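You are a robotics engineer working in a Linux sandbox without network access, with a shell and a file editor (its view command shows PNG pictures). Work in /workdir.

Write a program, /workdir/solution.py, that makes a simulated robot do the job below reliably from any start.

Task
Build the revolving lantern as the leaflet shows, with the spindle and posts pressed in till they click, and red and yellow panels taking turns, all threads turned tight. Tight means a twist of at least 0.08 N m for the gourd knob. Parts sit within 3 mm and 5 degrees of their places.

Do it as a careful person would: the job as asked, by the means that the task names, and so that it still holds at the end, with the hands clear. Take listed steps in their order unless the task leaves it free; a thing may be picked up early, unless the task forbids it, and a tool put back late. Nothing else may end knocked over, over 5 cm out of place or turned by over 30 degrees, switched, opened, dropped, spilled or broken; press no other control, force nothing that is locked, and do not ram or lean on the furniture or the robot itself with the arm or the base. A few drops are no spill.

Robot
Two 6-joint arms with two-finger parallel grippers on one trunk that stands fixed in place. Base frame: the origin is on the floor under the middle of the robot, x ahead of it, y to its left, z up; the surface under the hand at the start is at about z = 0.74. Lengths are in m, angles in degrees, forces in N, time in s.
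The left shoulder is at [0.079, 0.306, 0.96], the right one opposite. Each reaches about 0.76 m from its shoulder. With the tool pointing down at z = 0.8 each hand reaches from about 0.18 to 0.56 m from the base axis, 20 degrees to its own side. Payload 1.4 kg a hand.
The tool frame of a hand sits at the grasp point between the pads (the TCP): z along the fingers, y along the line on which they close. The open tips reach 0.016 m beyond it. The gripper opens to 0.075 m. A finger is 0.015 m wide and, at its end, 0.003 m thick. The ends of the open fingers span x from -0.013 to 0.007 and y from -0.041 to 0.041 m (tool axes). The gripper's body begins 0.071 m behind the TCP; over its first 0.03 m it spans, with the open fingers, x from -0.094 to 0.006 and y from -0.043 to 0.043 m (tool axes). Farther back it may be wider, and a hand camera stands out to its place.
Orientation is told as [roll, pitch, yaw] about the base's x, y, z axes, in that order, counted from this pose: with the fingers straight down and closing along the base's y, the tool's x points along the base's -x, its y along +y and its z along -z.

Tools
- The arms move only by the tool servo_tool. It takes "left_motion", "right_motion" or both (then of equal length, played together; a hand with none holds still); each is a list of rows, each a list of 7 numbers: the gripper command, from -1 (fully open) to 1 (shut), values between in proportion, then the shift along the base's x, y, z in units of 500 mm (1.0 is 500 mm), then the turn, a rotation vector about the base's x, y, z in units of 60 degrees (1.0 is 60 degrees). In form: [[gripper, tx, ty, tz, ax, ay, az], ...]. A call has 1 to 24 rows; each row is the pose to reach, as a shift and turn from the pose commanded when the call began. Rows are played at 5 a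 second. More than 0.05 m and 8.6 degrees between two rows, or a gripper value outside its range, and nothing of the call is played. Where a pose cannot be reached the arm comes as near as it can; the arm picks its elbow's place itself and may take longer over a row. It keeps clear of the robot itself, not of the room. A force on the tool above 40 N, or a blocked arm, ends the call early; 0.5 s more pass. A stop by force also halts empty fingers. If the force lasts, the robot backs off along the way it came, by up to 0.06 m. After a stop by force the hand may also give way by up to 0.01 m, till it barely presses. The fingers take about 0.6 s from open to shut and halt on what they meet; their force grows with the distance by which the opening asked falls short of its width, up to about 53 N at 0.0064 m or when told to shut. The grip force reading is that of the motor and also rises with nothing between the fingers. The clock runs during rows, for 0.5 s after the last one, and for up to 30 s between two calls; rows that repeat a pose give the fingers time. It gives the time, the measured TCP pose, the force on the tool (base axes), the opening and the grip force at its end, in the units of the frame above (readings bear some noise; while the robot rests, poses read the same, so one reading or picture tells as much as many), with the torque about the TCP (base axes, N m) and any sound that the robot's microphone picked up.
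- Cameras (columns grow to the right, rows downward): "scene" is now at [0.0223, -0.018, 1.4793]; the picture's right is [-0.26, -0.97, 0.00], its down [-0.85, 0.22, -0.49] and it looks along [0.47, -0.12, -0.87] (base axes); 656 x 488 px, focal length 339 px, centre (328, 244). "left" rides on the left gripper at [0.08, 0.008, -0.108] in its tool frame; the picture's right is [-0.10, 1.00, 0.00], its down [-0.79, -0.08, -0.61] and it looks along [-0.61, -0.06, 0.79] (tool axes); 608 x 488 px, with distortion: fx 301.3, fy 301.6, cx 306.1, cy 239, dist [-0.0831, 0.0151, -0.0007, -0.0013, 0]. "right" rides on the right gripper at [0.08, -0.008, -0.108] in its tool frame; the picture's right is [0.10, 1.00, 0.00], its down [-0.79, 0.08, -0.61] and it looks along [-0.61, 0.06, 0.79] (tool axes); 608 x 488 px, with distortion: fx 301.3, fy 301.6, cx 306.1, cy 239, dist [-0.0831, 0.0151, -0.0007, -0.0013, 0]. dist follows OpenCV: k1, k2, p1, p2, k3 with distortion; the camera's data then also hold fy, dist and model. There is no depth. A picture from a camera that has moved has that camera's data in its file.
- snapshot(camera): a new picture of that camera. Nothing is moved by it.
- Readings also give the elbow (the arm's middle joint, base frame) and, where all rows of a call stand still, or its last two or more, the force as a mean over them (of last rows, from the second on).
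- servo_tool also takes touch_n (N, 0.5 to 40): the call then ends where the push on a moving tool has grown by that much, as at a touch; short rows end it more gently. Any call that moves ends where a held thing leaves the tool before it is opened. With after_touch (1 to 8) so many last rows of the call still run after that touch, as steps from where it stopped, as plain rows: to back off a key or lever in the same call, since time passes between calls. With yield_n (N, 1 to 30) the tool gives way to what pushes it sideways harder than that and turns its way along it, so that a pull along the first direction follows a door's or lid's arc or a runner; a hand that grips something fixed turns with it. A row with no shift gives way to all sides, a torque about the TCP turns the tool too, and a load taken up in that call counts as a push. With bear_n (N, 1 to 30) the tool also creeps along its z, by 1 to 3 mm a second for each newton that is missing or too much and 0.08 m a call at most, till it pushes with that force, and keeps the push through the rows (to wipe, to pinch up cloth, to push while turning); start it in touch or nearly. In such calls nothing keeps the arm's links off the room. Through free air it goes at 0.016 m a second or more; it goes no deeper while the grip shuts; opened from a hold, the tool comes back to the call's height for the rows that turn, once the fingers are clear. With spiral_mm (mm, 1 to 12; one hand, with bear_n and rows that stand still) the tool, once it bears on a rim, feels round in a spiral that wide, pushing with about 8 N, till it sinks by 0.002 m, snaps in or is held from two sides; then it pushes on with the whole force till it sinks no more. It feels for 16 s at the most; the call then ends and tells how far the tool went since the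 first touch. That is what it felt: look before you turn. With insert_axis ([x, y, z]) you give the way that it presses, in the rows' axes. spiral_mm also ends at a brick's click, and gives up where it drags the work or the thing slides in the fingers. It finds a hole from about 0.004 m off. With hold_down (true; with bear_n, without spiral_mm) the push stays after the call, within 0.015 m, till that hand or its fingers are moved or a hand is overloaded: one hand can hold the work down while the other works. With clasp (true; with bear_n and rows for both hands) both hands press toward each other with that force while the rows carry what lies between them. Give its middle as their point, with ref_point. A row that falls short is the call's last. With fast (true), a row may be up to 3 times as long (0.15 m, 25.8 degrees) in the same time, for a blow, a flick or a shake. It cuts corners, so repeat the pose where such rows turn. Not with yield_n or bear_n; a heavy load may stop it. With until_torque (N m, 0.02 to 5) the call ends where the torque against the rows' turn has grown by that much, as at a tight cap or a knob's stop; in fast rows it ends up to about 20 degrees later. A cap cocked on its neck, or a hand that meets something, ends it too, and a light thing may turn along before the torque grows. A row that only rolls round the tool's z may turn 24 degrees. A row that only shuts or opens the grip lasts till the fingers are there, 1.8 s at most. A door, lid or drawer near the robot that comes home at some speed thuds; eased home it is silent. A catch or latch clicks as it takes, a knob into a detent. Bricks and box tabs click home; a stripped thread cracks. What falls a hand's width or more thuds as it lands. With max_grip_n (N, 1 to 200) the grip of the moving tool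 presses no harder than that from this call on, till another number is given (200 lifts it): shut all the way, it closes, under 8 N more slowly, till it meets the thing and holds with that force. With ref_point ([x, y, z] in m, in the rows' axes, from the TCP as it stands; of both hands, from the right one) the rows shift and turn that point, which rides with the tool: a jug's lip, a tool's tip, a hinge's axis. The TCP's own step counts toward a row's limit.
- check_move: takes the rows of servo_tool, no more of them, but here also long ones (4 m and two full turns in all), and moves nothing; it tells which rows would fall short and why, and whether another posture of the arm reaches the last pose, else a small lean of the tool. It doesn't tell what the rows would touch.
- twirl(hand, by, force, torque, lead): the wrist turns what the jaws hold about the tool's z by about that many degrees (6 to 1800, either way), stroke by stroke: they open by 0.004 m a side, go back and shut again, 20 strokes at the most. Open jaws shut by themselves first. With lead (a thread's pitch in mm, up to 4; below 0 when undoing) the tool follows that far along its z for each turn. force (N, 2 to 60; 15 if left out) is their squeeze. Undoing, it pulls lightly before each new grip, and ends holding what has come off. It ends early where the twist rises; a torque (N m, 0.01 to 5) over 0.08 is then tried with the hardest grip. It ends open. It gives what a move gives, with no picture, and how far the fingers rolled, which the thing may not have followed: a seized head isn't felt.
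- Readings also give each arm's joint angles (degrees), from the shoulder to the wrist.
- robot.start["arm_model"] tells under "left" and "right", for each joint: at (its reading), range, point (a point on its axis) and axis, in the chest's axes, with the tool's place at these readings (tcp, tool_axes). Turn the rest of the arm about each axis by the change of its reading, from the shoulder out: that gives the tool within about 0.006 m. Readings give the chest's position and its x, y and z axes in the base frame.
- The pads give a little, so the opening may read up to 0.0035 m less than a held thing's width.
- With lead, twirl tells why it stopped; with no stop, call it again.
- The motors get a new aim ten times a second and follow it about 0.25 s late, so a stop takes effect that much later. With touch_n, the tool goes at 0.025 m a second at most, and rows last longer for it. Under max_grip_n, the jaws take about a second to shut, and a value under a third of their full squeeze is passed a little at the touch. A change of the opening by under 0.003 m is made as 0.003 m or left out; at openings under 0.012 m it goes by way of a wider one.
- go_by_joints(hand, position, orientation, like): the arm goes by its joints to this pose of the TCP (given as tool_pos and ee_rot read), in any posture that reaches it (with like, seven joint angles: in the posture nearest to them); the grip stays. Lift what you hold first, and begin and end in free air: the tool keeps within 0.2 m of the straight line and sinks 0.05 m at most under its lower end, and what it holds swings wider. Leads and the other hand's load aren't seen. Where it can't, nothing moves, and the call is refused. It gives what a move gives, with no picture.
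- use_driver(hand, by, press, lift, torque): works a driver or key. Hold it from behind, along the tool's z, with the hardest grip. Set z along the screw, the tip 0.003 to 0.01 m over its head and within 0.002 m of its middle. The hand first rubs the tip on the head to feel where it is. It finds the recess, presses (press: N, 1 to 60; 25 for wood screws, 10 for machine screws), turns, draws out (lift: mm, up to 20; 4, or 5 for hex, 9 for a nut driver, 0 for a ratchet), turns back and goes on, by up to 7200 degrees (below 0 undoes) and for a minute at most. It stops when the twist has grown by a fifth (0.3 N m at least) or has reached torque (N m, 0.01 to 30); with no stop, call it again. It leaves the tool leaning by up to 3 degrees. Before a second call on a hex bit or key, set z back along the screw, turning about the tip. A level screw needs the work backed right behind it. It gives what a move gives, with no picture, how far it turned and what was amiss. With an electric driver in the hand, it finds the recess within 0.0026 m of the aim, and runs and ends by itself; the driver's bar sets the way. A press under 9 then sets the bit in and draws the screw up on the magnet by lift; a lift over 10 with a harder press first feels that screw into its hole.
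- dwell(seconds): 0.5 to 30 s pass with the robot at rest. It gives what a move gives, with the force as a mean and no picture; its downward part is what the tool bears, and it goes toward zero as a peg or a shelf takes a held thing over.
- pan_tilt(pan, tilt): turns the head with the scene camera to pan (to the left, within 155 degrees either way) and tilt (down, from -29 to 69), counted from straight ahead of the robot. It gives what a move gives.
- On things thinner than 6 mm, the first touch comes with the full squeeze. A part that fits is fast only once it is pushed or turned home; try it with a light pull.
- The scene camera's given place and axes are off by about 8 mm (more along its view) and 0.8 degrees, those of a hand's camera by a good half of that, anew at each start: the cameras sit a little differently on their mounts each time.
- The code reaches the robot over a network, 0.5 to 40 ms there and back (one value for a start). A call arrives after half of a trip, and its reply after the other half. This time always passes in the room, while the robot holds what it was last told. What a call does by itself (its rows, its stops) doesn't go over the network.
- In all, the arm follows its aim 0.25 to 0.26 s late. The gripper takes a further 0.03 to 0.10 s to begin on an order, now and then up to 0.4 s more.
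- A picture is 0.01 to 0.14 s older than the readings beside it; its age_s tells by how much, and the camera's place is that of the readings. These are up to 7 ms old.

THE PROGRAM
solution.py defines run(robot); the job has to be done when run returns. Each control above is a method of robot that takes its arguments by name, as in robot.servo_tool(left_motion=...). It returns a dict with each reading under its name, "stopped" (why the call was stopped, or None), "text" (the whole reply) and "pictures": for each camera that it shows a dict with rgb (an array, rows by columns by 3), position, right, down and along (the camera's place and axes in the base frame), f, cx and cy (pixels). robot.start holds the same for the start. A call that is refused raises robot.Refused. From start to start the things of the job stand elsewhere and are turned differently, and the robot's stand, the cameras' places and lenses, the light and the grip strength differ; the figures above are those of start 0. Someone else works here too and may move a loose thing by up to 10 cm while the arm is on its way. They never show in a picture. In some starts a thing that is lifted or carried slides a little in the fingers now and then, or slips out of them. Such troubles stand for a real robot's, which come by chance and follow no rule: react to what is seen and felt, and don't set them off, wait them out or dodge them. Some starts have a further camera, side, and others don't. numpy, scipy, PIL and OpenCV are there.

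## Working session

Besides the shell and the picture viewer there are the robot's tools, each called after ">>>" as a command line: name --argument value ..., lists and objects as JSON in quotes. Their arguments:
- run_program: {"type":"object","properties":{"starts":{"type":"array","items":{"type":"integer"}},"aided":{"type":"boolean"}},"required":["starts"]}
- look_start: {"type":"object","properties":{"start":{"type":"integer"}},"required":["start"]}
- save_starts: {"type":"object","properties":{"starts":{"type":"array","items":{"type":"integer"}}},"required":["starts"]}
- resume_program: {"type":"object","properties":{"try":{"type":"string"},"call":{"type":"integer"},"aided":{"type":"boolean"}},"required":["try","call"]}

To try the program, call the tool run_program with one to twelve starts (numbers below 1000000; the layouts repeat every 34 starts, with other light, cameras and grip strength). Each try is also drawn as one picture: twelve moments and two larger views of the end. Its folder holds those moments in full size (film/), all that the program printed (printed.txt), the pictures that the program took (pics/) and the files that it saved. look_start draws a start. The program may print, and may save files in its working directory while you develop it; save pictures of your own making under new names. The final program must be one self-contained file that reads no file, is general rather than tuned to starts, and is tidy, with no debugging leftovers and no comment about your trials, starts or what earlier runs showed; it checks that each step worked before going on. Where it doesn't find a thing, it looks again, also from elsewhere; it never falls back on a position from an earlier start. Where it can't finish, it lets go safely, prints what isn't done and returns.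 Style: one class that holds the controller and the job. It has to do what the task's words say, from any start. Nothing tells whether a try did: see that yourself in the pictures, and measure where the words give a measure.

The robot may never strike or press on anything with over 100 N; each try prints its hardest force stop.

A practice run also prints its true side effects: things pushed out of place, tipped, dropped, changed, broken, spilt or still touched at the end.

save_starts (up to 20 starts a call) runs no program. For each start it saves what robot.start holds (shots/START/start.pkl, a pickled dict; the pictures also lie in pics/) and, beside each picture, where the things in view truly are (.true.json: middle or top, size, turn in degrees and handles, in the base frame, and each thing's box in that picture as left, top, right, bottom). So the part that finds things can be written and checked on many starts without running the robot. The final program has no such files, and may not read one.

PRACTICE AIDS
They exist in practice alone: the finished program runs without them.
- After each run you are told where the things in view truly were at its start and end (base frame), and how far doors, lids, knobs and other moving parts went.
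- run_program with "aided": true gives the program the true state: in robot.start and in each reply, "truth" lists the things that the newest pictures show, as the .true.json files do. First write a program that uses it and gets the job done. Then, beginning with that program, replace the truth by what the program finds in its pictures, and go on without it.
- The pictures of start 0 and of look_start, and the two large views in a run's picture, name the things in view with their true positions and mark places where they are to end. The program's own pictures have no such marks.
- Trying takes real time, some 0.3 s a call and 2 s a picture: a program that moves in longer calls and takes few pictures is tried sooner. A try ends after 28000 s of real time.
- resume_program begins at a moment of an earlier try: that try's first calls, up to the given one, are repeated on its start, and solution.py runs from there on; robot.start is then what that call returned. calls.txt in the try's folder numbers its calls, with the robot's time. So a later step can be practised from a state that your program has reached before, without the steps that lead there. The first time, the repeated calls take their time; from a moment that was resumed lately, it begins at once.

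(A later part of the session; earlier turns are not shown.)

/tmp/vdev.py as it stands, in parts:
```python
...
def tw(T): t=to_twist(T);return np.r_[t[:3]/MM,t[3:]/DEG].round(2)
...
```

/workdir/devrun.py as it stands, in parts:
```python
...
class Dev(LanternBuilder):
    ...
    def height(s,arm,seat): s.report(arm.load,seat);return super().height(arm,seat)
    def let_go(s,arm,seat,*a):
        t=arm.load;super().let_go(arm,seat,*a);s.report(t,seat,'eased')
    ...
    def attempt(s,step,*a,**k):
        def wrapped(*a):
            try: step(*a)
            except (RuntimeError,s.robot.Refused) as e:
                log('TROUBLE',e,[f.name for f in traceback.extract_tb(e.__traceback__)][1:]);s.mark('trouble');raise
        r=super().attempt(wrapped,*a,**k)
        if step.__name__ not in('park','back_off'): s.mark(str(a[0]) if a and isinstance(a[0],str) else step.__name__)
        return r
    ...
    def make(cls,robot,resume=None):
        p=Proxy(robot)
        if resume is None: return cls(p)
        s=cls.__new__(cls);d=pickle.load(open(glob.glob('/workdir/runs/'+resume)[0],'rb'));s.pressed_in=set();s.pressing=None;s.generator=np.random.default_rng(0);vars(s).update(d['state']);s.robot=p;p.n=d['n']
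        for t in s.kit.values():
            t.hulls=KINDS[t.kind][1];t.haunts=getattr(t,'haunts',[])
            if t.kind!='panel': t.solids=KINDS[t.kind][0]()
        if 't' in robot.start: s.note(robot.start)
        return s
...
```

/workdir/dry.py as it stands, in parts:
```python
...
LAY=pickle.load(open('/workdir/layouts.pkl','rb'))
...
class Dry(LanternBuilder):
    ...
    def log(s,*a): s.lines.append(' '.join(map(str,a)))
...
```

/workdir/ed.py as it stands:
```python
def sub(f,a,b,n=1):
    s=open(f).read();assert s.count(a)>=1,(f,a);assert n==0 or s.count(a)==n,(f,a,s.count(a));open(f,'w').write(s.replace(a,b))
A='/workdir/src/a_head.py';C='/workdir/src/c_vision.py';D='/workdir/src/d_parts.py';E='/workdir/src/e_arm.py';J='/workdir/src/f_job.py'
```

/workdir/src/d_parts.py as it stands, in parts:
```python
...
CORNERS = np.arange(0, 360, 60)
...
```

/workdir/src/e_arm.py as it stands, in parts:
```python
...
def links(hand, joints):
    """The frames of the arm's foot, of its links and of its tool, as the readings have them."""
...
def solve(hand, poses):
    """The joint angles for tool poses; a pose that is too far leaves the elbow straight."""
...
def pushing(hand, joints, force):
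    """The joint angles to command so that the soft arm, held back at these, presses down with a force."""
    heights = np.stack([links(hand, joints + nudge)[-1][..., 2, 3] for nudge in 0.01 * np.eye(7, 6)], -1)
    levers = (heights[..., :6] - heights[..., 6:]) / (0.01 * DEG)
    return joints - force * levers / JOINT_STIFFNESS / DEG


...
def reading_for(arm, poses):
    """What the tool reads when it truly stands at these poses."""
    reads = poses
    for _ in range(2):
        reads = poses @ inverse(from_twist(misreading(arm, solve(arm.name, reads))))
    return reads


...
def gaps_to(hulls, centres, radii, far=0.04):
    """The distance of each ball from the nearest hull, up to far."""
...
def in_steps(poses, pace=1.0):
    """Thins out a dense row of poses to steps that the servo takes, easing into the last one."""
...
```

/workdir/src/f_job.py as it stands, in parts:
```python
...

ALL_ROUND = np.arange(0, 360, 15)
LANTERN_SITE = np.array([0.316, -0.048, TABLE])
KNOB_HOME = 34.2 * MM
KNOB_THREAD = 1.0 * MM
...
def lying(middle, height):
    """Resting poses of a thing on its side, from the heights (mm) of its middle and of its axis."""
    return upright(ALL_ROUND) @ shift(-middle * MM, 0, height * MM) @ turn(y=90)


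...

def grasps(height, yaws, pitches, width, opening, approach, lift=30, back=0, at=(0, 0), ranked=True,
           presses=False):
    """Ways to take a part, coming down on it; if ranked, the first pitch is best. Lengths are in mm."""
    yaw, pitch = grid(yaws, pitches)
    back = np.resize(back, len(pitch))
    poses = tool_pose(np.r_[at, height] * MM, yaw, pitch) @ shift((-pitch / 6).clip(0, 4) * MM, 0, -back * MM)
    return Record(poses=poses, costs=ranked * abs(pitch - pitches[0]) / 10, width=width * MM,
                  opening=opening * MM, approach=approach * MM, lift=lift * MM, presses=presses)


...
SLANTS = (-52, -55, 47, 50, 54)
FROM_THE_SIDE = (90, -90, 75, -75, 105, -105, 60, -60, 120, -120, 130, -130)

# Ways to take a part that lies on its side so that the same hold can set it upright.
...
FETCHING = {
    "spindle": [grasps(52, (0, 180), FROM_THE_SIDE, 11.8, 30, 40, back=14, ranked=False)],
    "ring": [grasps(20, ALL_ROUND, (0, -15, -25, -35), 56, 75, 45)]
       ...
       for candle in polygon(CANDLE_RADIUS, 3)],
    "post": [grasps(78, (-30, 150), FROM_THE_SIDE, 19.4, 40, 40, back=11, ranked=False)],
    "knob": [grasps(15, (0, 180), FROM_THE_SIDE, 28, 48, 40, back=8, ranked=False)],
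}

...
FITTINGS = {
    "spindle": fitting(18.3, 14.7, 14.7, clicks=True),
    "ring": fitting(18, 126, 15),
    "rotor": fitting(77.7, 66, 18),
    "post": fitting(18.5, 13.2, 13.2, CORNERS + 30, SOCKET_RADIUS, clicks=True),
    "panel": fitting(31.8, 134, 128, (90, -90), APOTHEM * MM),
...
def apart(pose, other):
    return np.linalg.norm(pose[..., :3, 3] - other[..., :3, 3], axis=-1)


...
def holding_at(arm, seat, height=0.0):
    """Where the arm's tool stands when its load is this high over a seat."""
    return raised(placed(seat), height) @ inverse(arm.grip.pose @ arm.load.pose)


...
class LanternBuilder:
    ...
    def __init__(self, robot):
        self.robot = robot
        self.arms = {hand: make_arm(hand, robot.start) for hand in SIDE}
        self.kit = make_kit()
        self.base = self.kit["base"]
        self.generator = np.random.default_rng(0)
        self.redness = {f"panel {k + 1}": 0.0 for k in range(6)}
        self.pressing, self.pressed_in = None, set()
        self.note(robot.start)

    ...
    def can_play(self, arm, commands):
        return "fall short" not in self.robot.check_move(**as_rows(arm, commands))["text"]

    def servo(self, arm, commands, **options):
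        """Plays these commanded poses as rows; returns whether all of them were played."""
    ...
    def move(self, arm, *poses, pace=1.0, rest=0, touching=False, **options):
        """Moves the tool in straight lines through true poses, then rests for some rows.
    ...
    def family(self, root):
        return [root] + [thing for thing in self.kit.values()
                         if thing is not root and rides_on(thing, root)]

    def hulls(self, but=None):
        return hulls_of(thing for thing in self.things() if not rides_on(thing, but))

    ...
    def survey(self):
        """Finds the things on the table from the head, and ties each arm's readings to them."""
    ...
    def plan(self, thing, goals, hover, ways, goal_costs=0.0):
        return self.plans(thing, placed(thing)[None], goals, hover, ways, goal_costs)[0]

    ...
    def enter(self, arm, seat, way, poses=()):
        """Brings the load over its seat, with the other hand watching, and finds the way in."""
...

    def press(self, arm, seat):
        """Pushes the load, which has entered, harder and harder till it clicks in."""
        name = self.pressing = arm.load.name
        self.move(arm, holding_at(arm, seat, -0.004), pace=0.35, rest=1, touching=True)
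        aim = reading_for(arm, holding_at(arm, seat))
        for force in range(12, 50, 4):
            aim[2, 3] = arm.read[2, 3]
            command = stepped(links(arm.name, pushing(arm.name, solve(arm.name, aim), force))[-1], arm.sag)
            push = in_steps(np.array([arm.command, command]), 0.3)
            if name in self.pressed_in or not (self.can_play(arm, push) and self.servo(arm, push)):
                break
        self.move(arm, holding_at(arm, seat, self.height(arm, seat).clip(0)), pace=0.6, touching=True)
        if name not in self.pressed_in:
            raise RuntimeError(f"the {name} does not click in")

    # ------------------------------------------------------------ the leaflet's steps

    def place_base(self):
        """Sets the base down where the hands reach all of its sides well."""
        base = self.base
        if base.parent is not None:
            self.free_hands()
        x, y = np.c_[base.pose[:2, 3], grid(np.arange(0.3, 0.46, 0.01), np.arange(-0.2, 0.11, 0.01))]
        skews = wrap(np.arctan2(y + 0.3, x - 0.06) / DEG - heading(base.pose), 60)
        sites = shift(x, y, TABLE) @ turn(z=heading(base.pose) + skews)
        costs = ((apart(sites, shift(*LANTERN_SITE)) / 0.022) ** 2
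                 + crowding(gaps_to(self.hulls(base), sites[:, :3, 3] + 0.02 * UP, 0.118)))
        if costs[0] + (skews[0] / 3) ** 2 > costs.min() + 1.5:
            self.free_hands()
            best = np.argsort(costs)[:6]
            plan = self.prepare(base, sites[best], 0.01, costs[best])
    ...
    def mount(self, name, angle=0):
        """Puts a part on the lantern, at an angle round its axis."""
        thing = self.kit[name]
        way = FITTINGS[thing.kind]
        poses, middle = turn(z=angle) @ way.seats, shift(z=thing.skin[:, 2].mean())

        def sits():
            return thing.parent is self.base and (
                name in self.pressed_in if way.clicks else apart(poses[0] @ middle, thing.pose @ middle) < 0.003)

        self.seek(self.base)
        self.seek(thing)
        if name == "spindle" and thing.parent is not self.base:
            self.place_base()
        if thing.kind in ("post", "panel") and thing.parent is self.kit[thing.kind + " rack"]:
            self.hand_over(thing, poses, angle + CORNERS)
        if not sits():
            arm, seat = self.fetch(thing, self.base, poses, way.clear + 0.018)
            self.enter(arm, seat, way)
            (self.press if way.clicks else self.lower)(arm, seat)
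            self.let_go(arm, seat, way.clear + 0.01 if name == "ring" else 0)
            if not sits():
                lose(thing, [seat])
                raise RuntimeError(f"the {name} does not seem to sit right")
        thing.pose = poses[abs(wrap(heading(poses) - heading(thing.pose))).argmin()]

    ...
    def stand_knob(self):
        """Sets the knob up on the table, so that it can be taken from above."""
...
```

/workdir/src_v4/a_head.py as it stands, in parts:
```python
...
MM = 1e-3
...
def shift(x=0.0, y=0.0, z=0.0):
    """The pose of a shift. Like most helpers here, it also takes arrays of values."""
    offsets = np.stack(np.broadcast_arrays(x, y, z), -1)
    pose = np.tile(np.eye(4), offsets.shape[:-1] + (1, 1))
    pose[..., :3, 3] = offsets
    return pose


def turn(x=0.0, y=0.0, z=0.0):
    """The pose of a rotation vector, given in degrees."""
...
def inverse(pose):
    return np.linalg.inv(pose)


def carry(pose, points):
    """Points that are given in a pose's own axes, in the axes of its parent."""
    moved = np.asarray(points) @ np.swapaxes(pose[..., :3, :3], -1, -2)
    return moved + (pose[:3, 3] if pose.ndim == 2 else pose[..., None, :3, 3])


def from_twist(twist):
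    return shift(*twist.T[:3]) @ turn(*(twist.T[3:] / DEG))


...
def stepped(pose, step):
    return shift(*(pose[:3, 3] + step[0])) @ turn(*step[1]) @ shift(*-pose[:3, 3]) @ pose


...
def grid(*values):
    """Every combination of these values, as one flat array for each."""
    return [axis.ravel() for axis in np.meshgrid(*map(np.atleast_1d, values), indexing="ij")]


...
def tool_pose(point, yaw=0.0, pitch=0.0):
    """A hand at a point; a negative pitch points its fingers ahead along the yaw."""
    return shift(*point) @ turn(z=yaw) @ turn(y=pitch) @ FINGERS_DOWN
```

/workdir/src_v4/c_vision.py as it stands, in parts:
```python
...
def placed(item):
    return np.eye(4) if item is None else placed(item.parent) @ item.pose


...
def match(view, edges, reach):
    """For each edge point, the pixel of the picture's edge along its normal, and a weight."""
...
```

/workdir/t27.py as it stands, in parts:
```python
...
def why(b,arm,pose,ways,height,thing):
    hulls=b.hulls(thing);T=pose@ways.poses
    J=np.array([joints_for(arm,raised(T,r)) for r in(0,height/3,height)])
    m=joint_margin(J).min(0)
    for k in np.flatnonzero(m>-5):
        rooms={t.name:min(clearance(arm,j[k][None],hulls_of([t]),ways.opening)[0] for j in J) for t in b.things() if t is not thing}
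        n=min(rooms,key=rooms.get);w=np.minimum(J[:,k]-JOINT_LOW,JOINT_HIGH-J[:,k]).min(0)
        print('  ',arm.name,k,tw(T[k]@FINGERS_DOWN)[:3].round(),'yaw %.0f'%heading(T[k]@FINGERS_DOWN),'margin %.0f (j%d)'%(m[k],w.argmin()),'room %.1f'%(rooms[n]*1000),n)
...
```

```bash
cd /workdir && cat show.py && cat > t51.py <<'EOF'
from t27 import *
def load(path,S):
    b=make(S);d=pickle.load(open(glob.glob('/workdir/runs/'+path)[0],'rb'));r=b.robot;vars(b).update(d['state']);b.robot=r
    for h,a in b.arms.items(): r.pose[h]=r.cmd[h]=a.read;a.command=a.read;a.sag*=0
    return b
if __name__=='__main__':
    b=load('027_start331/mark_trouble_477.pkl',25);t=b.kit['knob'];print(tw(t.pose),t.pose[:3,2],LAY[25]['knob'][0][:3,2:].T,tw(b.kit['leaflet'].pose),tw(b.kit['panel rack'].pose))
    for w in [RIGHTING['knob']]+FETCHING['knob']:
        print('ways');why(b,b.arms['right'],placed(t),w,.04,t)
    print([(S,(LAY[S]['knob'][0][:2,3]*1000).round().tolist(),round(np.arctan2(*LAY[S]['knob'][0][1::-1,2])/DEG)) for S in range(34)])
EOF
python3 t51.py; ls runs/027_start331/pics | tail -5
```

```text
from vdev import *
def rundir(r): return glob.glob('/workdir/runs/%s*'%r)[0]
def loadv(run,n,tag='post'):
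    d=pickle.load(open('%s/%s_%03d.pkl'%(rundir(run),tag,n),'rb'));b=LanternBuilder.__new__(LanternBuilder);vars(b).update(d['state'])
    return b,[make_view(p,e,[a.tool for a in b.arms.values()]+b.things()) for p,e in zip(d['pics'],d['eyes'])],d
def replay(run,n):
    d=pickle.load(open('%s/post_%03d.pkl'%(rundir(run),n),'rb'));p=pickle.load(open('%s/pre_%03d.pkl'%(rundir(run),n),'rb'))
    b=LanternBuilder.__new__(LanternBuilder);vars(b).update(pickle.loads(p['state']));pics=list(d['pics'])
    b.robot=Record(snapshot=lambda camera:{'pictures':{camera:pics.pop(0)}});a=b.arms[p['hand']]
    return b,a,lambda:b.look(a,*[b.kit[n] for n in p['loose']],**p['k'])
if __name__=='__main__':
    ims=[];opt=dict(s=1,box=None,cols=3,raw=0,tag='post',only=None,at=None,m=25);opt.update(eval('dict(%s)'%(sys.argv[3] if len(sys.argv)>3 else '')))
    for n in eval(sys.argv[2]):
        b,vs,d=loadv(sys.argv[1],n,opt['tag'])
        for k,v in enumerate(vs):
            if opt['only'] not in(None,k): continue
            box=opt['box'] if not opt['at'] else around(v,b.kit[opt['at']],opt['m'])
            im=draw(v,[] if opt['raw'] else v.bodies,opt['s'],box,v.eye.parent is not None);cv2.putText(im,str(n),(5,20),0,.6,(255,255,0),2);ims.append(im)
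    sheet(ims,opt['cols'])
[ 637.72 -217.48  754.    -77.29   63.73   77.29] [-0.19   0.982 -0.   ] [[ 0.966  0.259  0.   ]
 [ 0.565 -0.174  0.754]] [600.24  67.06 740.     0.     0.     8.99] [ 508.98 -275.17  739.86    0.02   -0.03    0.03]
ways
ways
[(0, [365.0, -545.0], 59), (1, [214.0, -146.0], 105), (2, [372.0, -216.0], -150), (3, [305.0, -411.0], -45), (4, [350.0, -304.0], 153), (5, [274.0, -439.0], 165), (6, [294.0, -503.0], -45), (7, [360.0, -311.0], 75), (8, [340.0, -469.0], 45), (9, [622.0, -295.0], 166), (10, [634.0, -478.0], 150), (11, [374.0, -370.0], 75), (12, [373.0, -322.0], 180), (13, [247.0, -369.0], -15), (14, [452.0, -351.0], -164), (15, [379.0, -496.0], -179), (16, [581.0, -473.0], -16), (17, [378.0, -365.0], -15), (18, [343.0, -405.0], -15), (19, [349.0, -549.0], -165), (20, [359.0, -222.0], 14), (21, [353.0, -180.0], -121), (22, [222.0, -405.0], -17), (23, [371.0, -404.0], 150), (24, [412.0, -433.0], 134), (25, [565.0, -174.0], 15), (26, [290.0, -368.0], -150), (27, [589.0, -311.0], 45), (28, [257.0, -411.0], 164), (29, [357.0, -477.0], 14), (30, [418.0, -346.0], -90), (31, [288.0, -470.0], 151), (32, [542.0, -137.0], 46), (33, [611.0, -211.0], 135)]
526_right.png
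528_right.json
528_right.png
530_right.json
530_right.png
```

```bash
cd /workdir && cat > t52.py <<'EOF'
from dry import *
import re
for f in sorted(glob.glob('runs/02[457]*/log.txt')+glob.glob('runs/03*/log.txt')):
    S=int(f.split('start')[1].split('/')[0]);o=[];done=set()
    for l in open(f):
        m=re.match(r'FIND (knob|ring|rotor|crown|base) True .*\[(.*)\]',l)
        if l.startswith('  #'): t=l.split()[1]
        if l.startswith('released'): done.add(l.split()[1])
        if m and m.group(1) not in done:
            p=np.array(m.group(2).split(),float);n=m.group(1);L=LAY[S%34][n][0];P=from_twist(np.r_[p[:3]*MM,p[3:]*DEG])
            c=(0,0,.018 if n=='knob' else 0);d=(carry(P,c)-carry(L,c))[:2]*1000
            if np.hypot(*d)>22: o.append('%s %s d%s->%s'%(n,t,d.round(),p[:2].round()));done.add(n)
    print(f[5:17],S%34,'; '.join(o))
EOF
python3 t52.py
```

```text
024_start205 1 
024_start213 9 knob t484.8 d[-18. -12.]->[ 604. -303.]
024_start216 12 ring t73.1 d[ 38. -58.]->[ 341. -689.]
024_start228 24 
025_start240 2 knob t40.1 d[47. -6.]->[ 398. -248.]
025_start241 3 
025_start242 4 
025_start244 6 
025_start245 7 
025_start248 10 knob t493.5 d[-61.  19.]->[ 541. -441.]
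025_start252 14 ring t77.5 d[-58.  38.]->[ 529. -111.]
025_start255 17 
025_start259 21 
025_start261 23 
025_start264 26 
025_start270 32 
027_start308 2 rotor t4.9 d[ 9. 22.]->[ 236. -227.]; ring t4.9 d[10. 28.]->[ 251. -368.]
027_start310 4 
027_start317 11 
027_start319 13 
027_start321 15 knob t505.4 d[-75. -24.]->[ 304. -518.]
027_start322 16 knob t4.3 d[-224.   13.]->[ 382. -449.]
027_start324 18 knob t487.1 d[ 43. -60.]->[ 388. -461.]
027_start325 19 ring t2.0 d[-5. 26.]->[ 327. -456.]; knob t2.0 d[-3. 23.]->[ 329. -513.]
027_start326 20 
027_start327 21 
027_start328 22 base t4.7 d[12. 19.]->[422. -31.]; crown t4.7 d[15. 19.]->[376. 277.]; rotor t4.7 d[12. 21.]->[ 372. -227.]; ring t4.7 d[11. 25.]->[ 398. -409.]; knob t4.7 d[ 8. 37.]->[ 230. -366.]
027_start331 25 knob t460.1 d[ 54. -29.]->[ 637. -217.]
```

```bash
cd /workdir && grep -n "FIND knob\|PLAN knob\|TROUBLE\|released knob" runs/027_start322/log.txt | cut -c1-170; cat mklay.py; grep -n "FIND knob\|PLAN knob\|TROUBLE" runs/027_start326/log.txt | cut -c1-170
```

```text
10:FIND knob True 1.1s seen 1.00/27 [ 382.25 -449.09  754.     87.28   55.57  -87.28]
584:FIND knob True 1.3s seen 0.93/62 [ 381.01 -436.09  754.     85.64   57.01  -85.65]
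585:PLAN knob 1 0.0s cost 3.6 right [ 374.54 -451.56  762.77   37.17   24.74 -107.94] [ 240.   -534.28  760.04  -32.85  -32.85  -85.58]
610:released knob [-1.05  3.49 -0.   -0.   -0.   -0.55] seen 0.67
611:PLAN knob 1 0.0s cost 1.8 right [ 238.08 -537.48  762.43   -9.23  -11.91  -75.15] [318.28 -48.45 962.06   5.26 -13.38  43.82]
from vdev import *
out={}
for S in range(34):
    st=pickle.load(open('shots/%d/start.pkl'%S,'rb'))
    b=LanternBuilder(Record(start=st,snapshot=lambda camera:{'pictures':{camera:st['pictures'][camera]}}))
    t0=time.time();v=b.scene_view()
    for n in ("base", "post rack", "panel rack", "crown", "rotor", "leaflet", "ring", "knob"): b.find(v,b.kit[n])
    b.sort_panels(v)
    tr={}
    for c in st['pictures']:
        for t in json.load(open('shots/%d/pics/000_%s.true.json'%(S,c)))['things']: tr.setdefault(t['name'],t)
    L={n:(t.pose.copy(),t.known,t.seen) for n,t in b.kit.items() if t.parent is None}
    s='%2d %.0fs '%(S,time.time()-t0)
    for n,m in(('base','lantern base'),('ring','candle ring'),('rotor','paper rotor'),('crown','lantern crown'),('knob','gourd knob')):
        p=L[n][0][:2,3];e=np.linalg.norm(p-tr[m]['centre'][:2])*1000 if m in tr else -1
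        s+='%s %s %.2f e%.0f | '%(n,p.round(2) if L[n][1] else None,L[n][2],e)
        if m in tr and n=='ring' and e>30: L[n]=(shift(*tr[m]['centre'][:2],TABLE),True,0)
    pm=[t['centre'] for t in json.load(open('shots/%d/pics/000_scene.true.json'%S))['things'] if 'panel' in t['name']]
    off=L['base'][0][:2,3]-tr['lantern base']['centre'][:2]
    for n in L:
        if L[n][2]>0: L[n][0][:2,3]-=off
    L['panel rack']=(shift(*np.mean(pm,0)[:2],TABLE),True,1)
    if S==23: L['ring']=(shift(.56,-.42,TABLE),True,0)
    if not L['knob'][1]:
        p={10:(.62,-.47),25:(.58,-.17),27:(.6,-.3),33:(.6,-.2)}[S];L['knob']=(shift(*p,TABLE)@lying(16,14)[S%24],True,0)
    print(s,''.join(b.kit['panel %d'%k].solids[1].colour[0] for k in range(1,7)),[n for n in L if not L[n][1]],flush=True)
    out[S]=L
pickle.dump(out,open('layouts.pkl','wb'))
10:FIND knob True 1.0s seen 1.00/28 [ 362.82 -221.29  754.     -7.8    89.75    7.8 ]
19:FIND knob True 1.3s seen 0.97/59 [ 360.62 -217.74  754.     -6.04   89.85    6.04]
20:PLAN knob 1 0.0s cost inf
21:PLAN knob 36 0.0s cost 3.1 right [ 380.89 -215.    759.85  -63.33   -4.25 -160.77] [ 242.21 -540.    763.16    0.     37.     -0.  ]
22:PLAN knob 1 0.0s cost inf
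23:TROUBLE no hand can bring the knob to its place ['clear_site', 'stand_knob', 'prepare']
27:FIND knob True 1.2s seen 0.98/61 [ 360.57 -217.36  754.     -5.8    89.86    5.8 ]
28:PLAN knob 1 0.0s cost inf
29:PLAN knob 36 0.0s cost 3.1 right [ 380.85 -214.73  759.85  -63.43   -4.09 -161.04] [ 242.21 -540.    763.16    0.     37.     -0.  ]
30:PLAN knob 1 0.0s cost inf
31:TROUBLE no hand can bring the knob to its place ['clear_site', 'stand_knob', 'prepare']
600:FIND knob True 1.3s seen 0.98/63 [ 361.15 -218.67  754.     -5.71   89.87    5.71]
601:PLAN knob 1 0.0s cost inf
602:PLAN knob 36 0.1s cost 3.2 right [ 381.44 -216.07  759.85  -63.47   -4.04 -161.13] [ 320.57 -422.13  763.16   24.16   31.49  -72.22]
603:PLAN knob 1 0.0s cost 6.4 right [ 372.06 -217.27  762.      0.     -0.      7.28] [ 294.75 -481.4   762.      0.     -0.      7.28]
627:PLAN knob 1 0.0s cost 3.4 right [ 300.64 -482.77  762.82   -2.25   35.95    6.91] [ 240.   -534.17  759.75  -34.4   -34.4   -85.15]
652:PLAN knob 1 0.0s cost 1.8 right [ 237.78 -535.16  762.43   -9.16  -11.94  -74.64] [319.82 -51.66 962.17   5.29 -13.35  43.93]
```

```bash
cd /workdir && cat > t53.py <<'EOF'
# coverage map: lying knob, worst case over headings, with the finished lantern
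from t27 import *
import io,contextlib
def ready(S):
    b=make(S);b.survey();b.attempt(b.place_base)
    for n in('spindle','ring','rotor','crown'): t=b.kit[n];t.parent=b.base;t.pose=FITTINGS[n].seats[0]
    for k in range(6):
        for kind,a in(('post',0),('panel',30)): t=b.kit['%s %d'%(kind,k+1)];t.parent=b.base;t.pose=turn(z=60*k+a)@FITTINGS[kind].seats[0]
    return b
def cost(b,t):
    class Stop(Exception): pass
    def reloc(thing,plan,pose,rest=None): raise Stop(plan.cost)
    b.relocate=reloc;b.inspect=lambda *a,**k:None
    try: b.stand_knob()
    except Stop as e: return e.args[0]
    except RuntimeError: return np.inf
if __name__=='__main__':
  rng=np.random.default_rng(1)
  for S in eval(sys.argv[1]):
    b=ready(S);t=b.kit['knob'];P0=t.pose.copy();c0=carry(P0,(0,0,.018));bad=[];n=0;cs=[]
    while n<24:
        a=rng.uniform(0,2*np.pi);r=rng.uniform(.04,.1);p=c0[:2]+r*np.array([np.cos(a),np.sin(a)]);h=rng.uniform(0,360)
        t.pose=shift(*p,TABLE)@turn(z=h)@lying(18,14)[0]
        if gaps_to(b.hulls(t),np.array([[*p,.76]]),0)[0]<.035 or p[0]<.2: continue
        x,y,_=carry(inverse(b.kit['leaflet'].pose),(*p,TABLE))
        if x>-.03 and abs(y)<.22: continue
        n+=1;c=cost(b,t);cs.append(c)
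        if not np.isfinite(c): bad.append('(%.0f,%.0f,%.0f)'%(*p*1000,h%180))
    print(S,(c0[:2]*1000).round(),'median %.1f'%np.median(cs),len(bad),' '.join(bad),flush=True)
EOF
export OMP_NUM_THREADS=1; (F=1 python3 t53.py "[9,10,16,25,27,32]" > d0.txt & F=1 python3 t53.py "[33,0,1,2,14,20,21,22]" > d1.txt; wait); cat d0.txt d1.txt | cut -c1-330
```

```text
9 [ 604. -291.] median inf 16 (660,-309,152) (688,-276,14) (621,-237,90) (686,-311,15) (596,-242,169) (674,-273,165) (677,-261,127) (658,-219,66) (616,-341,109) (621,-249,128) (664,-362,170) (656,-331,32) (684,-279,151) (648,-373,58) (636,-237,114) (666,-243,137)
10 [ 618. -469.] median 8.9 10 (671,-527,112) (673,-470,92) (668,-444,95) (659,-436,102) (703,-484,105) (627,-540,54) (681,-483,106) (645,-508,84) (642,-410,83) (648,-374,93)
16 [ 598. -478.] median 8.9 9 (598,-545,75) (652,-543,37) (609,-549,40) (648,-468,63) (638,-420,52) (587,-534,48) (647,-464,69) (683,-503,62) (681,-498,122)
25 [ 582. -169.] median 10.1 10 (657,-195,31) (572,-96,110) (576,-113,117) (642,-206,109) (609,-232,98) (560,-75,166) (661,-215,80) (572,-93,109) (654,-230,145) (633,-210,95)
27 [ 601. -299.] median 6.8 5 (688,-336,77) (618,-367,81) (665,-369,47) (685,-309,119) (628,-353,68)
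32 [ 554. -124.] median 8.2 9 (504,-70,146) (537,-50,121) (569,-50,11) (467,-132,179) (522,-91,9) (494,-190,156) (601,-48,99) (556,-67,165) (600,-73,129)
33 [ 599. -199.] median 8.3 8 (683,-184,14) (615,-145,90) (680,-219,15) (668,-181,165) (671,-169,127) (610,-249,109) (616,-122,110) (631,-145,114)
0 [ 374. -530.] median 3.6 0 
1 [ 210. -129.] median inf 13 (209,-195,75) (264,-193,37) (221,-200,40) (264,-208,8) (254,-168,8) (230,-168,33) (256,-175,30) (211,-173,60) (235,-173,46) (246,-217,59) (208,-190,31) (273,-200,47) (236,-183,68)
2 [ 356. -225.] median 7.1 5 (299,-216,29) (402,-174,129) (388,-262,130) (281,-246,29) (265,-196,26)
14 [ 434. -356.] median 4.1 0 
20 [ 376. -217.] median 6.2 1 (303,-196,35)
21 [ 344. -195.] median 6.4 4 (277,-189,53) (418,-163,153) (270,-201,38) (269,-194,12)
22 [ 239. -410.] median 4.0 1 (205,-347,103)
```

```bash
cd /workdir && cp -r src src_v5 && python3 - <<'EOF'
from ed import *
sub(J,'''def grasps(height, yaws, pitches, width, opening, approach, lift=30, back=0, at=(0, 0), ranked=True,
           presses=False):
    """Ways to take a part, coming down on it; if ranked, the first pitch is best. Lengths are in mm."""
    yaw, pitch = grid(yaws, pitches)
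    back = np.resize(back, len(pitch))
    poses = tool_pose(np.r_[at, height] * MM, yaw, pitch) @ shift((-pitch / 6).clip(0, 4) * MM, 0, -back * MM)
''','''def grasps(height, yaws, pitches, width, opening, approach, lift=30, back=0, at=(0, 0), tipped=0, ranked=True,
           presses=False):
    """Ways to take a part, coming down on it; if ranked, the first pitch is best. Lengths are in mm.

    The yaws and pitches count from the pose in which the part is tipped by so many degrees.
    """
    yaw, pitch = grid(yaws, pitches)
    inset = shift((-pitch / 6).clip(0, 4) * MM, 0, -np.resize(back, len(pitch)) * MM)
    poses = shift(*np.r_[at, height] * MM) @ turn(y=-tipped) @ tool_pose((0, 0, 0), yaw, pitch) @ inset
''')
sub(J,'''FROM_THE_SIDE = (90, -90, 75, -75, 105, -105, 60, -60, 120, -120, 130, -130)
''','''LEANS = (0, -15, 15, -25, 30, -33, -40)
''')
sub(J,'''[grasps(52, (0, 180), FROM_THE_SIDE, 11.8, 30, 40, back=14, ranked=False)]''','''[grasps(52, (0, 180), LEANS, 11.8, 30, 40, back=14, tipped=90, ranked=False)]''')
sub(J,'''    "post": [grasps(78, (-30, 150), FROM_THE_SIDE, 19.4, 40, 40, back=11, ranked=False)],
    "knob": [grasps(15, (0, 180), FROM_THE_SIDE, 28, 48, 40, back=8, ranked=False)],
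''','''    "post": [grasps(78, (0, 180), LEANS, 19.4, 40, 40, back=11, tipped=90, ranked=False)],
    "knob": [grasps(15, (0, 180), LEANS, 28, 44, 40, back=11, tipped=90, ranked=False),
             grasps(21.8, (90, -90), LEANS, 43.6, 58, 40, back=11, tipped=90, ranked=False)],
''')
EOF
grep -n "lying(" src/f_job.py; grep -n '"post": grasps' src/f_job.py
```

```text
16:def lying(middle, height):
28:    "rotor": (WHOLE_TABLE, np.r_[upright([0]), lying(25, 52)[::2]]),
31:    "knob": (WHOLE_TABLE, np.r_[lying(16, 14), upright([0])]),
32:    "spindle": (WHOLE_TABLE, lying(55, 5.9)),
33:    "post": (WHOLE_TABLE, lying(78, 9.1) @ turn(z=30)),
34:    "panel": (WHOLE_TABLE, lying(62, 1.5) @ turn(z=90)),
56:    "post": grasps(128, CORNERS, (-20, -10, -27, -34), 18, 30, 55, presses=True),
69:    "post": grasps(118, (-30, 150), SLANTS, 19.4, 40, 40, back=13, ranked=False, presses=True),
```

```bash
cd /workdir && python3 - <<'EOF'
from ed import *
sub(J,'''at=(0, 0), tipped=0, ranked=True,
           presses=False):''','''at=(0, 0), rest=np.eye(4),
           ranked=True, presses=False):''')
sub(J,"    The yaws and pitches count from the pose in which the part is tipped by so many degrees.","    The yaws and pitches are those of the hand while the part is turned as rest has it.")
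sub(J,"@ turn(y=-tipped) @ tool_pose","@ inverse(rest) @ tool_pose")
sub(J,"back=11, tipped=90, ranked=False)],\n    \"knob\"","back=11, rest=ON_SIDE @ turn(z=30), ranked=False)],\n    \"knob\"")
sub(J,"tipped=90","rest=ON_SIDE",0)
sub(J,"ALL_ROUND = np.arange(0, 360, 15)\n","ALL_ROUND = np.arange(0, 360, 15)\nON_SIDE = turn(y=90)\n")
sub(J,"shift(-middle * MM, 0, height * MM) @ turn(y=90)","shift(-middle * MM, 0, height * MM) @ ON_SIDE")
EOF
export OMP_NUM_THREADS=1; (F=1 python3 t53.py "[9,10,16,25,27,32]" > d0.txt & F=1 python3 t53.py "[33,0,1,2,14,20,21,22]" > d1.txt; wait); cat d0.txt d1.txt | cut -c1-330
```

```text
9 [ 604. -291.] median 7.3 8 (688,-276,14) (621,-237,90) (686,-311,15) (677,-261,127) (658,-219,66) (684,-279,151) (636,-237,114) (666,-243,137)
10 [ 618. -469.] median 6.7 3 (671,-527,112) (703,-484,105) (681,-483,106)
16 [ 598. -478.] median 6.1 3 (652,-543,37) (683,-503,62) (681,-498,122)
25 [ 582. -169.] median 6.5 0 
27 [ 601. -299.] median 5.4 2 (688,-336,77) (685,-309,119)
32 [ 554. -124.] median 5.5 1 (569,-50,11)
33 [ 599. -199.] median 6.3 0 
0 [ 374. -530.] median 3.6 0 
1 [ 210. -129.] median 6.2 0 
2 [ 356. -225.] median 5.1 1 (402,-174,129)
14 [ 434. -356.] median 4.1 0 
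20 [ 376. -217.] median 4.8 0 
21 [ 344. -195.] median 4.8 1 (418,-163,153)
22 [ 239. -410.] median 4.0 0 
```

```bash
cd /workdir && cat > t54.py <<'EOF'
from t53 import *
b=ready(9);t=b.kit['knob'];print(tw(b.kit['leaflet'].pose),tw(b.kit['panel rack'].pose))
for x,y,h in((621,-237,90),(636,-237,114),(688,-276,14),(686,-311,15),(684,-279,151)):
    t.pose=shift(x*MM,y*MM,TABLE)@turn(z=h)@lying(18,14)[0];print(x,y,h)
    for w in [grasps(15,(0,180),(-25,-33,-40,-44,-48),28,44,40,back=11,rest=ON_SIDE),grasps(21.8,(90,-90),(-25,-33,-40,-44,-48),43.6,58,40,back=11,rest=ON_SIDE)]: why(b,b.arms['right'],placed(t),w,.04,t)
EOF
F=1 python3 t54.py
```

```text
[606.23  17.18 740.     0.    -0.    -9.21] [ 510. -375.  740.    0.    0.    0.]
621 -237 90
   right 5 [ 613. -233.  762.] yaw 0 margin 25 (j2) room -20.3 leaflet
   right 6 [ 612. -233.  761.] yaw 0 margin 45 (j2) room -16.8 leaflet
   right 7 [ 611. -233.  760.] yaw 0 margin 57 (j2) room -11.7 leaflet
   right 8 [ 610. -233.  759.] yaw 0 margin 63 (j2) room -11.5 leaflet
   right 9 [ 610. -233.  758.] yaw 0 margin 69 (j2) room -9.5 leaflet
636 -237 114
   right 5 [ 627. -237.  762.] yaw 24 margin 10 (j2) room -19.2 leaflet
   right 6 [ 626. -237.  761.] yaw 24 margin 35 (j2) room -15.5 leaflet
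   right 7 [ 625. -238.  760.] yaw 24 margin 49 (j2) room -10.9 leaflet
   right 8 [ 625. -238.  759.] yaw 24 margin 55 (j2) room -13.7 panel rack
   right 9 [ 625. -238.  758.] yaw 24 margin 61 (j2) room -24.9 panel rack
688 -276 14
   right 2 [ 675. -279.  760.] yaw 14 margin 25 (j2) room -2.6 panel rack
   right 3 [ 675. -279.  759.] yaw 14 margin 35 (j2) room -13.7 panel rack
   right 4 [ 675. -279.  758.] yaw 14 margin 43 (j2) room -24.9 panel rack
686 -311 15
   right 2 [ 673. -314.  760.] yaw 15 margin 25 (j2) room -2.6 panel rack
   right 3 [ 673. -314.  759.] yaw 15 margin 34 (j2) room -13.7 panel rack
   right 4 [ 673. -315.  758.] yaw 15 margin 42 (j2) room -24.9 panel rack
684 -279 151
   right 7 [ 678. -276.  760.] yaw -29 margin 12 (j2) room -4.7 leaflet
   right 8 [ 677. -275.  759.] yaw -29 margin 24 (j2) room -1.7 leaflet
   right 9 [ 677. -275.  758.] yaw -29 margin 33 (j2) room -1.5 leaflet
```

```bash
cd /workdir && cat > t55.py <<'EOF'
from dry import *
import re
R=[];S=[]
for f in sorted(glob.glob('runs/02[457]*/log.txt')):
    last={};L=open(f).read().split('\n')
    for l in L:
        m=re.match(r'  #(\d+) t\S+  (\w) (\d+)rows g(\d+) d\[(.*?)\] r\[(.*?)\] -> \[(.*?)\].* w([\d.]+)',l)
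        if not m: continue
        h=m.group(2);d=np.array(m.group(5).split(),float);p=np.array(m.group(7).split(),float)
        if m.group(4)=='0' and 26<d[2]<36 and abs(d[:2]).max()<4 and (16<float(m.group(8))<18 or 3<float(m.group(8))<4.5): R.append(d[2]-(p-last[h])[2])
        last[h]=p
    for g in glob.glob(f[:-7]+'mark_post_*.pkl'):
        st=pickle.load(open(g,'rb'))['state'];S.append(st['arms']['left'].sag[0,2]*1000)
print(len(R),np.percentile(R,[0,5,50,95,99,100]));print(np.percentile(S,[0,5,50,95,100]))
EOF
python3 t55.py; grep -A4 "stopped" runs/027_start308/log.txt | cut -c1-170 | head -12
```

```text
182 [ 0.7    2.6    5.6    8.69  23.303 28.4  ]
[-4.788 -2.083  2.058  4.969 41.511]
  #567 t623.6  r 14rows g0 d[-6.4 -2.4 -3.4] r[ -3.1  -1.6 139.9] -> [315.5 -62.9 960. ] F[0.4, 0.9, -0.2] M[-0.03, -0.02, -0.08] w26.9 {'fast': True, 'until_torque': 0.1
  #568 t624.8  r 1rows g0 d[0. 0. 0.] r[0. 0. 0.] -> [315.4 -62.9 959.9] F[-1.0, -0.9, -0.8] M[0.0, -0.03, -0.09] w26.6 {'max_grip_n': 40} 
  #569 t625.6  r 1rows g0 d[ 0.  0. -4.] r[-0. -0. -1.] -> [315.3 -62.5 959.7] F[1.0, 0.0, 4.4] M[0.0, 0.01, 0.02] w26.6  
  #570 t626.3  r 1rows g0 d[0. 0. 0.] r[ 0.  0. -1.] -> [314.9 -64.  959.8] F[1.6, 1.3, 3.0] M[-0.01, 0.16, 0.12] w26.6  
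  #571 t627.2  r 1rows g0 d[0. 0. 0.] r[-0.  0. -1.] -> [315.  -64.2 959.6] F[-2.7, -3.8, 0.4] M[-0.14, -0.01, 0.19] w26.6  
```

```bash
cd /workdir && python3 - <<'EOF'
from ed import *
s=open(J).read();a=s.index("    def press(self, arm, seat):");b=s.index("    # ------------------------------------------------------------ the leaflet's steps")
s=s[:a]+'''    def press(self, arm, seat):
        """Pushes the load, which has entered, harder and harder till it clicks in.

        Each push eases off within its call, so that a click can't fall between two calls.
        """
        name = arm.load.name
        self.move(arm, holding_at(arm, seat, -0.004), pace=0.35, rest=1, touching=True)
        aim = reading_for(arm, holding_at(arm, seat))
        for force in range(14, 44, 4):
            aim[2, 3] = arm.read[2, 3]
            joints = np.array([pushing(arm.name, solve(arm.name, aim), push) for push in (force, force - 8)])
            hard, eased = (stepped(pose, arm.sag) for pose in links(arm.name, joints)[-1])
            rows = in_steps(np.array([arm.command, hard]), 0.4) + [hard] * 2 + in_steps(np.array([hard, eased]))
            if name in self.pressed_in or not (self.can_play(arm, rows) and self.servo(arm, rows)):
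                break
        self.move(arm, holding_at(arm, seat, self.height(arm, seat).clip(0)), pace=0.6, touching=True)
        if name not in self.pressed_in and not self.is_fast(arm, seat):
            raise RuntimeError(f"the {name} does not click in")
        self.pressed_in.add(name)

    def is_fast(self, arm, seat):
        """Tries with a light pull whether the load is locked in its seat."""
        before = self.height(arm, seat)
        self.move(arm, holding_at(arm, seat, before + 0.018), pace=0.3, rest=1, touching=True)
        fast = self.height(arm, seat) < before + 0.0065
        if fast:
            self.move(arm, holding_at(arm, seat, before), pace=0.5, touching=True)
        return fast

'''+s[b:]
open(J,'w').write(s)
sub(J,'''        thing = self.kit[name]
        way = FITTINGS[thing.kind]
''','''        thing, self.fitting = self.kit[name], name
        way = FITTINGS[thing.kind]
''')
sub(J,"self.pressing","self.fitting",0)
sub(J,"LEANS = (0, -15, 15, -25, 30, -33, -40)","LEANS = (0, -15, 15, -25, 30, -31, -36, -41)")
sub('/workdir/devrun.py',"s.pressing=None","s.fitting=None")
EOF
grep -n "self.fitting" src/f_job.py
cat > solution.py <<'EOF'
exec(open('/workdir/devrun.py').read())
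@guarded
def run(robot):
    b=Dev.make(robot,'027_start328/mark_trouble_171.pkl');arm=b.arms['left'];b.robot.n=155
    arm.command=arm.read;arm.sag*=0;seat=arm.plan.seats[1];b.fitting='post 2'
    b.move(arm,holding_at(arm,seat,-.004),touching=True)
    log('FAST before',b.is_fast(arm,seat))
    b.enter(arm,seat,FITTINGS['post'])
    b.fitting='deaf'
    b.press(arm,seat);log(b.pressed_in)
    b.let_go(arm,seat)
    b.attempt(b.mount,'post 3',[a for a in CORNERS if all(apart(turn(z=a)@FITTINGS['post'].seats[0],t.pose)>.02 for t in b.family(b.base)[1:])][0])
EOF
```

```text
192:        self.fitting, self.pressed_in = None, set()
201:            self.pressed_in.add(self.fitting)
816:        thing, self.fitting = self.kit[name], name
```

>>> resume_program --try "027_start328" --call 155

```text
start 328: the program ran to its end; ended at 218 s after 68 calls; force stops 0; side effects: none; picture: runs/030_start328/film.png
truly, at the start (base frame, m): lantern base middle [0.41, -0.05, 0.756], turned -90.0 degrees; candle ring middle [0.387, -0.434, 0.756], turned 110.0 degrees; paper rotor middle [0.36, -0.248, 0.778], turned -107.0 degrees; red lantern panel middle [0.51, -0.222, 0.81], turned 0.0 degrees; yellow lantern panel middle [0.51, -0.306, 0.81], turned 0.0 degrees; red lantern panel middle [0.51, -0.26, 0.81], turned 0.0 degrees; yellow lantern panel middle [0.51, -0.348, 0.81], turned 0.0 degrees; red lantern panel middle [0.51, -0.386, 0.81], turned 0.0 degrees; yellow lantern panel middle [0.51, -0.428, 0.81], turned 0.0 degrees; lantern crown middle [0.361, 0.258, 0.762], turned -95.0 degrees; lantern spindle middle [0.515, 0.11, 0.806], turned -90.0 degrees; grooved post middle [0.515, 0.35, 0.824], turned -90.0 degrees; grooved post middle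 [0.515, 0.31, 0.824], turned -90.0 degrees; grooved post middle [0.515, 0.27, 0.824], turned -90.0 degrees; grooved post middle [0.515, 0.23, 0.824], turned -90.0 degrees; grooved post middle [0.515, 0.19, 0.824], turned -90.0 degrees
truly, at the end (base frame, m): lantern base middle [0.297, -0.061, 0.756], turned -75.0 degrees; candle ring middle [0.298, -0.06, 0.775], turned 120.0 degrees; paper rotor middle [0.298, -0.061, 0.857], turned -76.0 degrees; red lantern panel middle [0.51, -0.222, 0.81], turned 0.0 degrees; yellow lantern panel middle [0.51, -0.306, 0.81], turned 0.0 degrees; red lantern panel middle [0.51, -0.26, 0.81], turned 0.0 degrees; yellow lantern panel middle [0.51, -0.348, 0.81], turned 0.0 degrees; red lantern panel middle [0.51, -0.386, 0.81], turned 0.0 degrees; yellow lantern panel middle [0.51, -0.428, 0.81], turned 0.0 degrees; lantern crown middle [0.361, 0.258, 0.762], turned -95.0 degrees; lantern spindle middle [0.297, -0.061, 0.822], turned -135.0 degrees; grooved post middle [0.515, 0.35, 0.824], turned -90.0 degrees; grooved post middle [0.515, 0.31, 0.824], turned -90.0 degrees; grooved post middle [0.515, 0.27, 0.824], turned -90.0 degrees; grooved post middle [0.384, -0.084, 0.837], turned -76.0 degrees; grooved post middle [0.234, -0.124, 0.837], turned -75.0 degrees
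```

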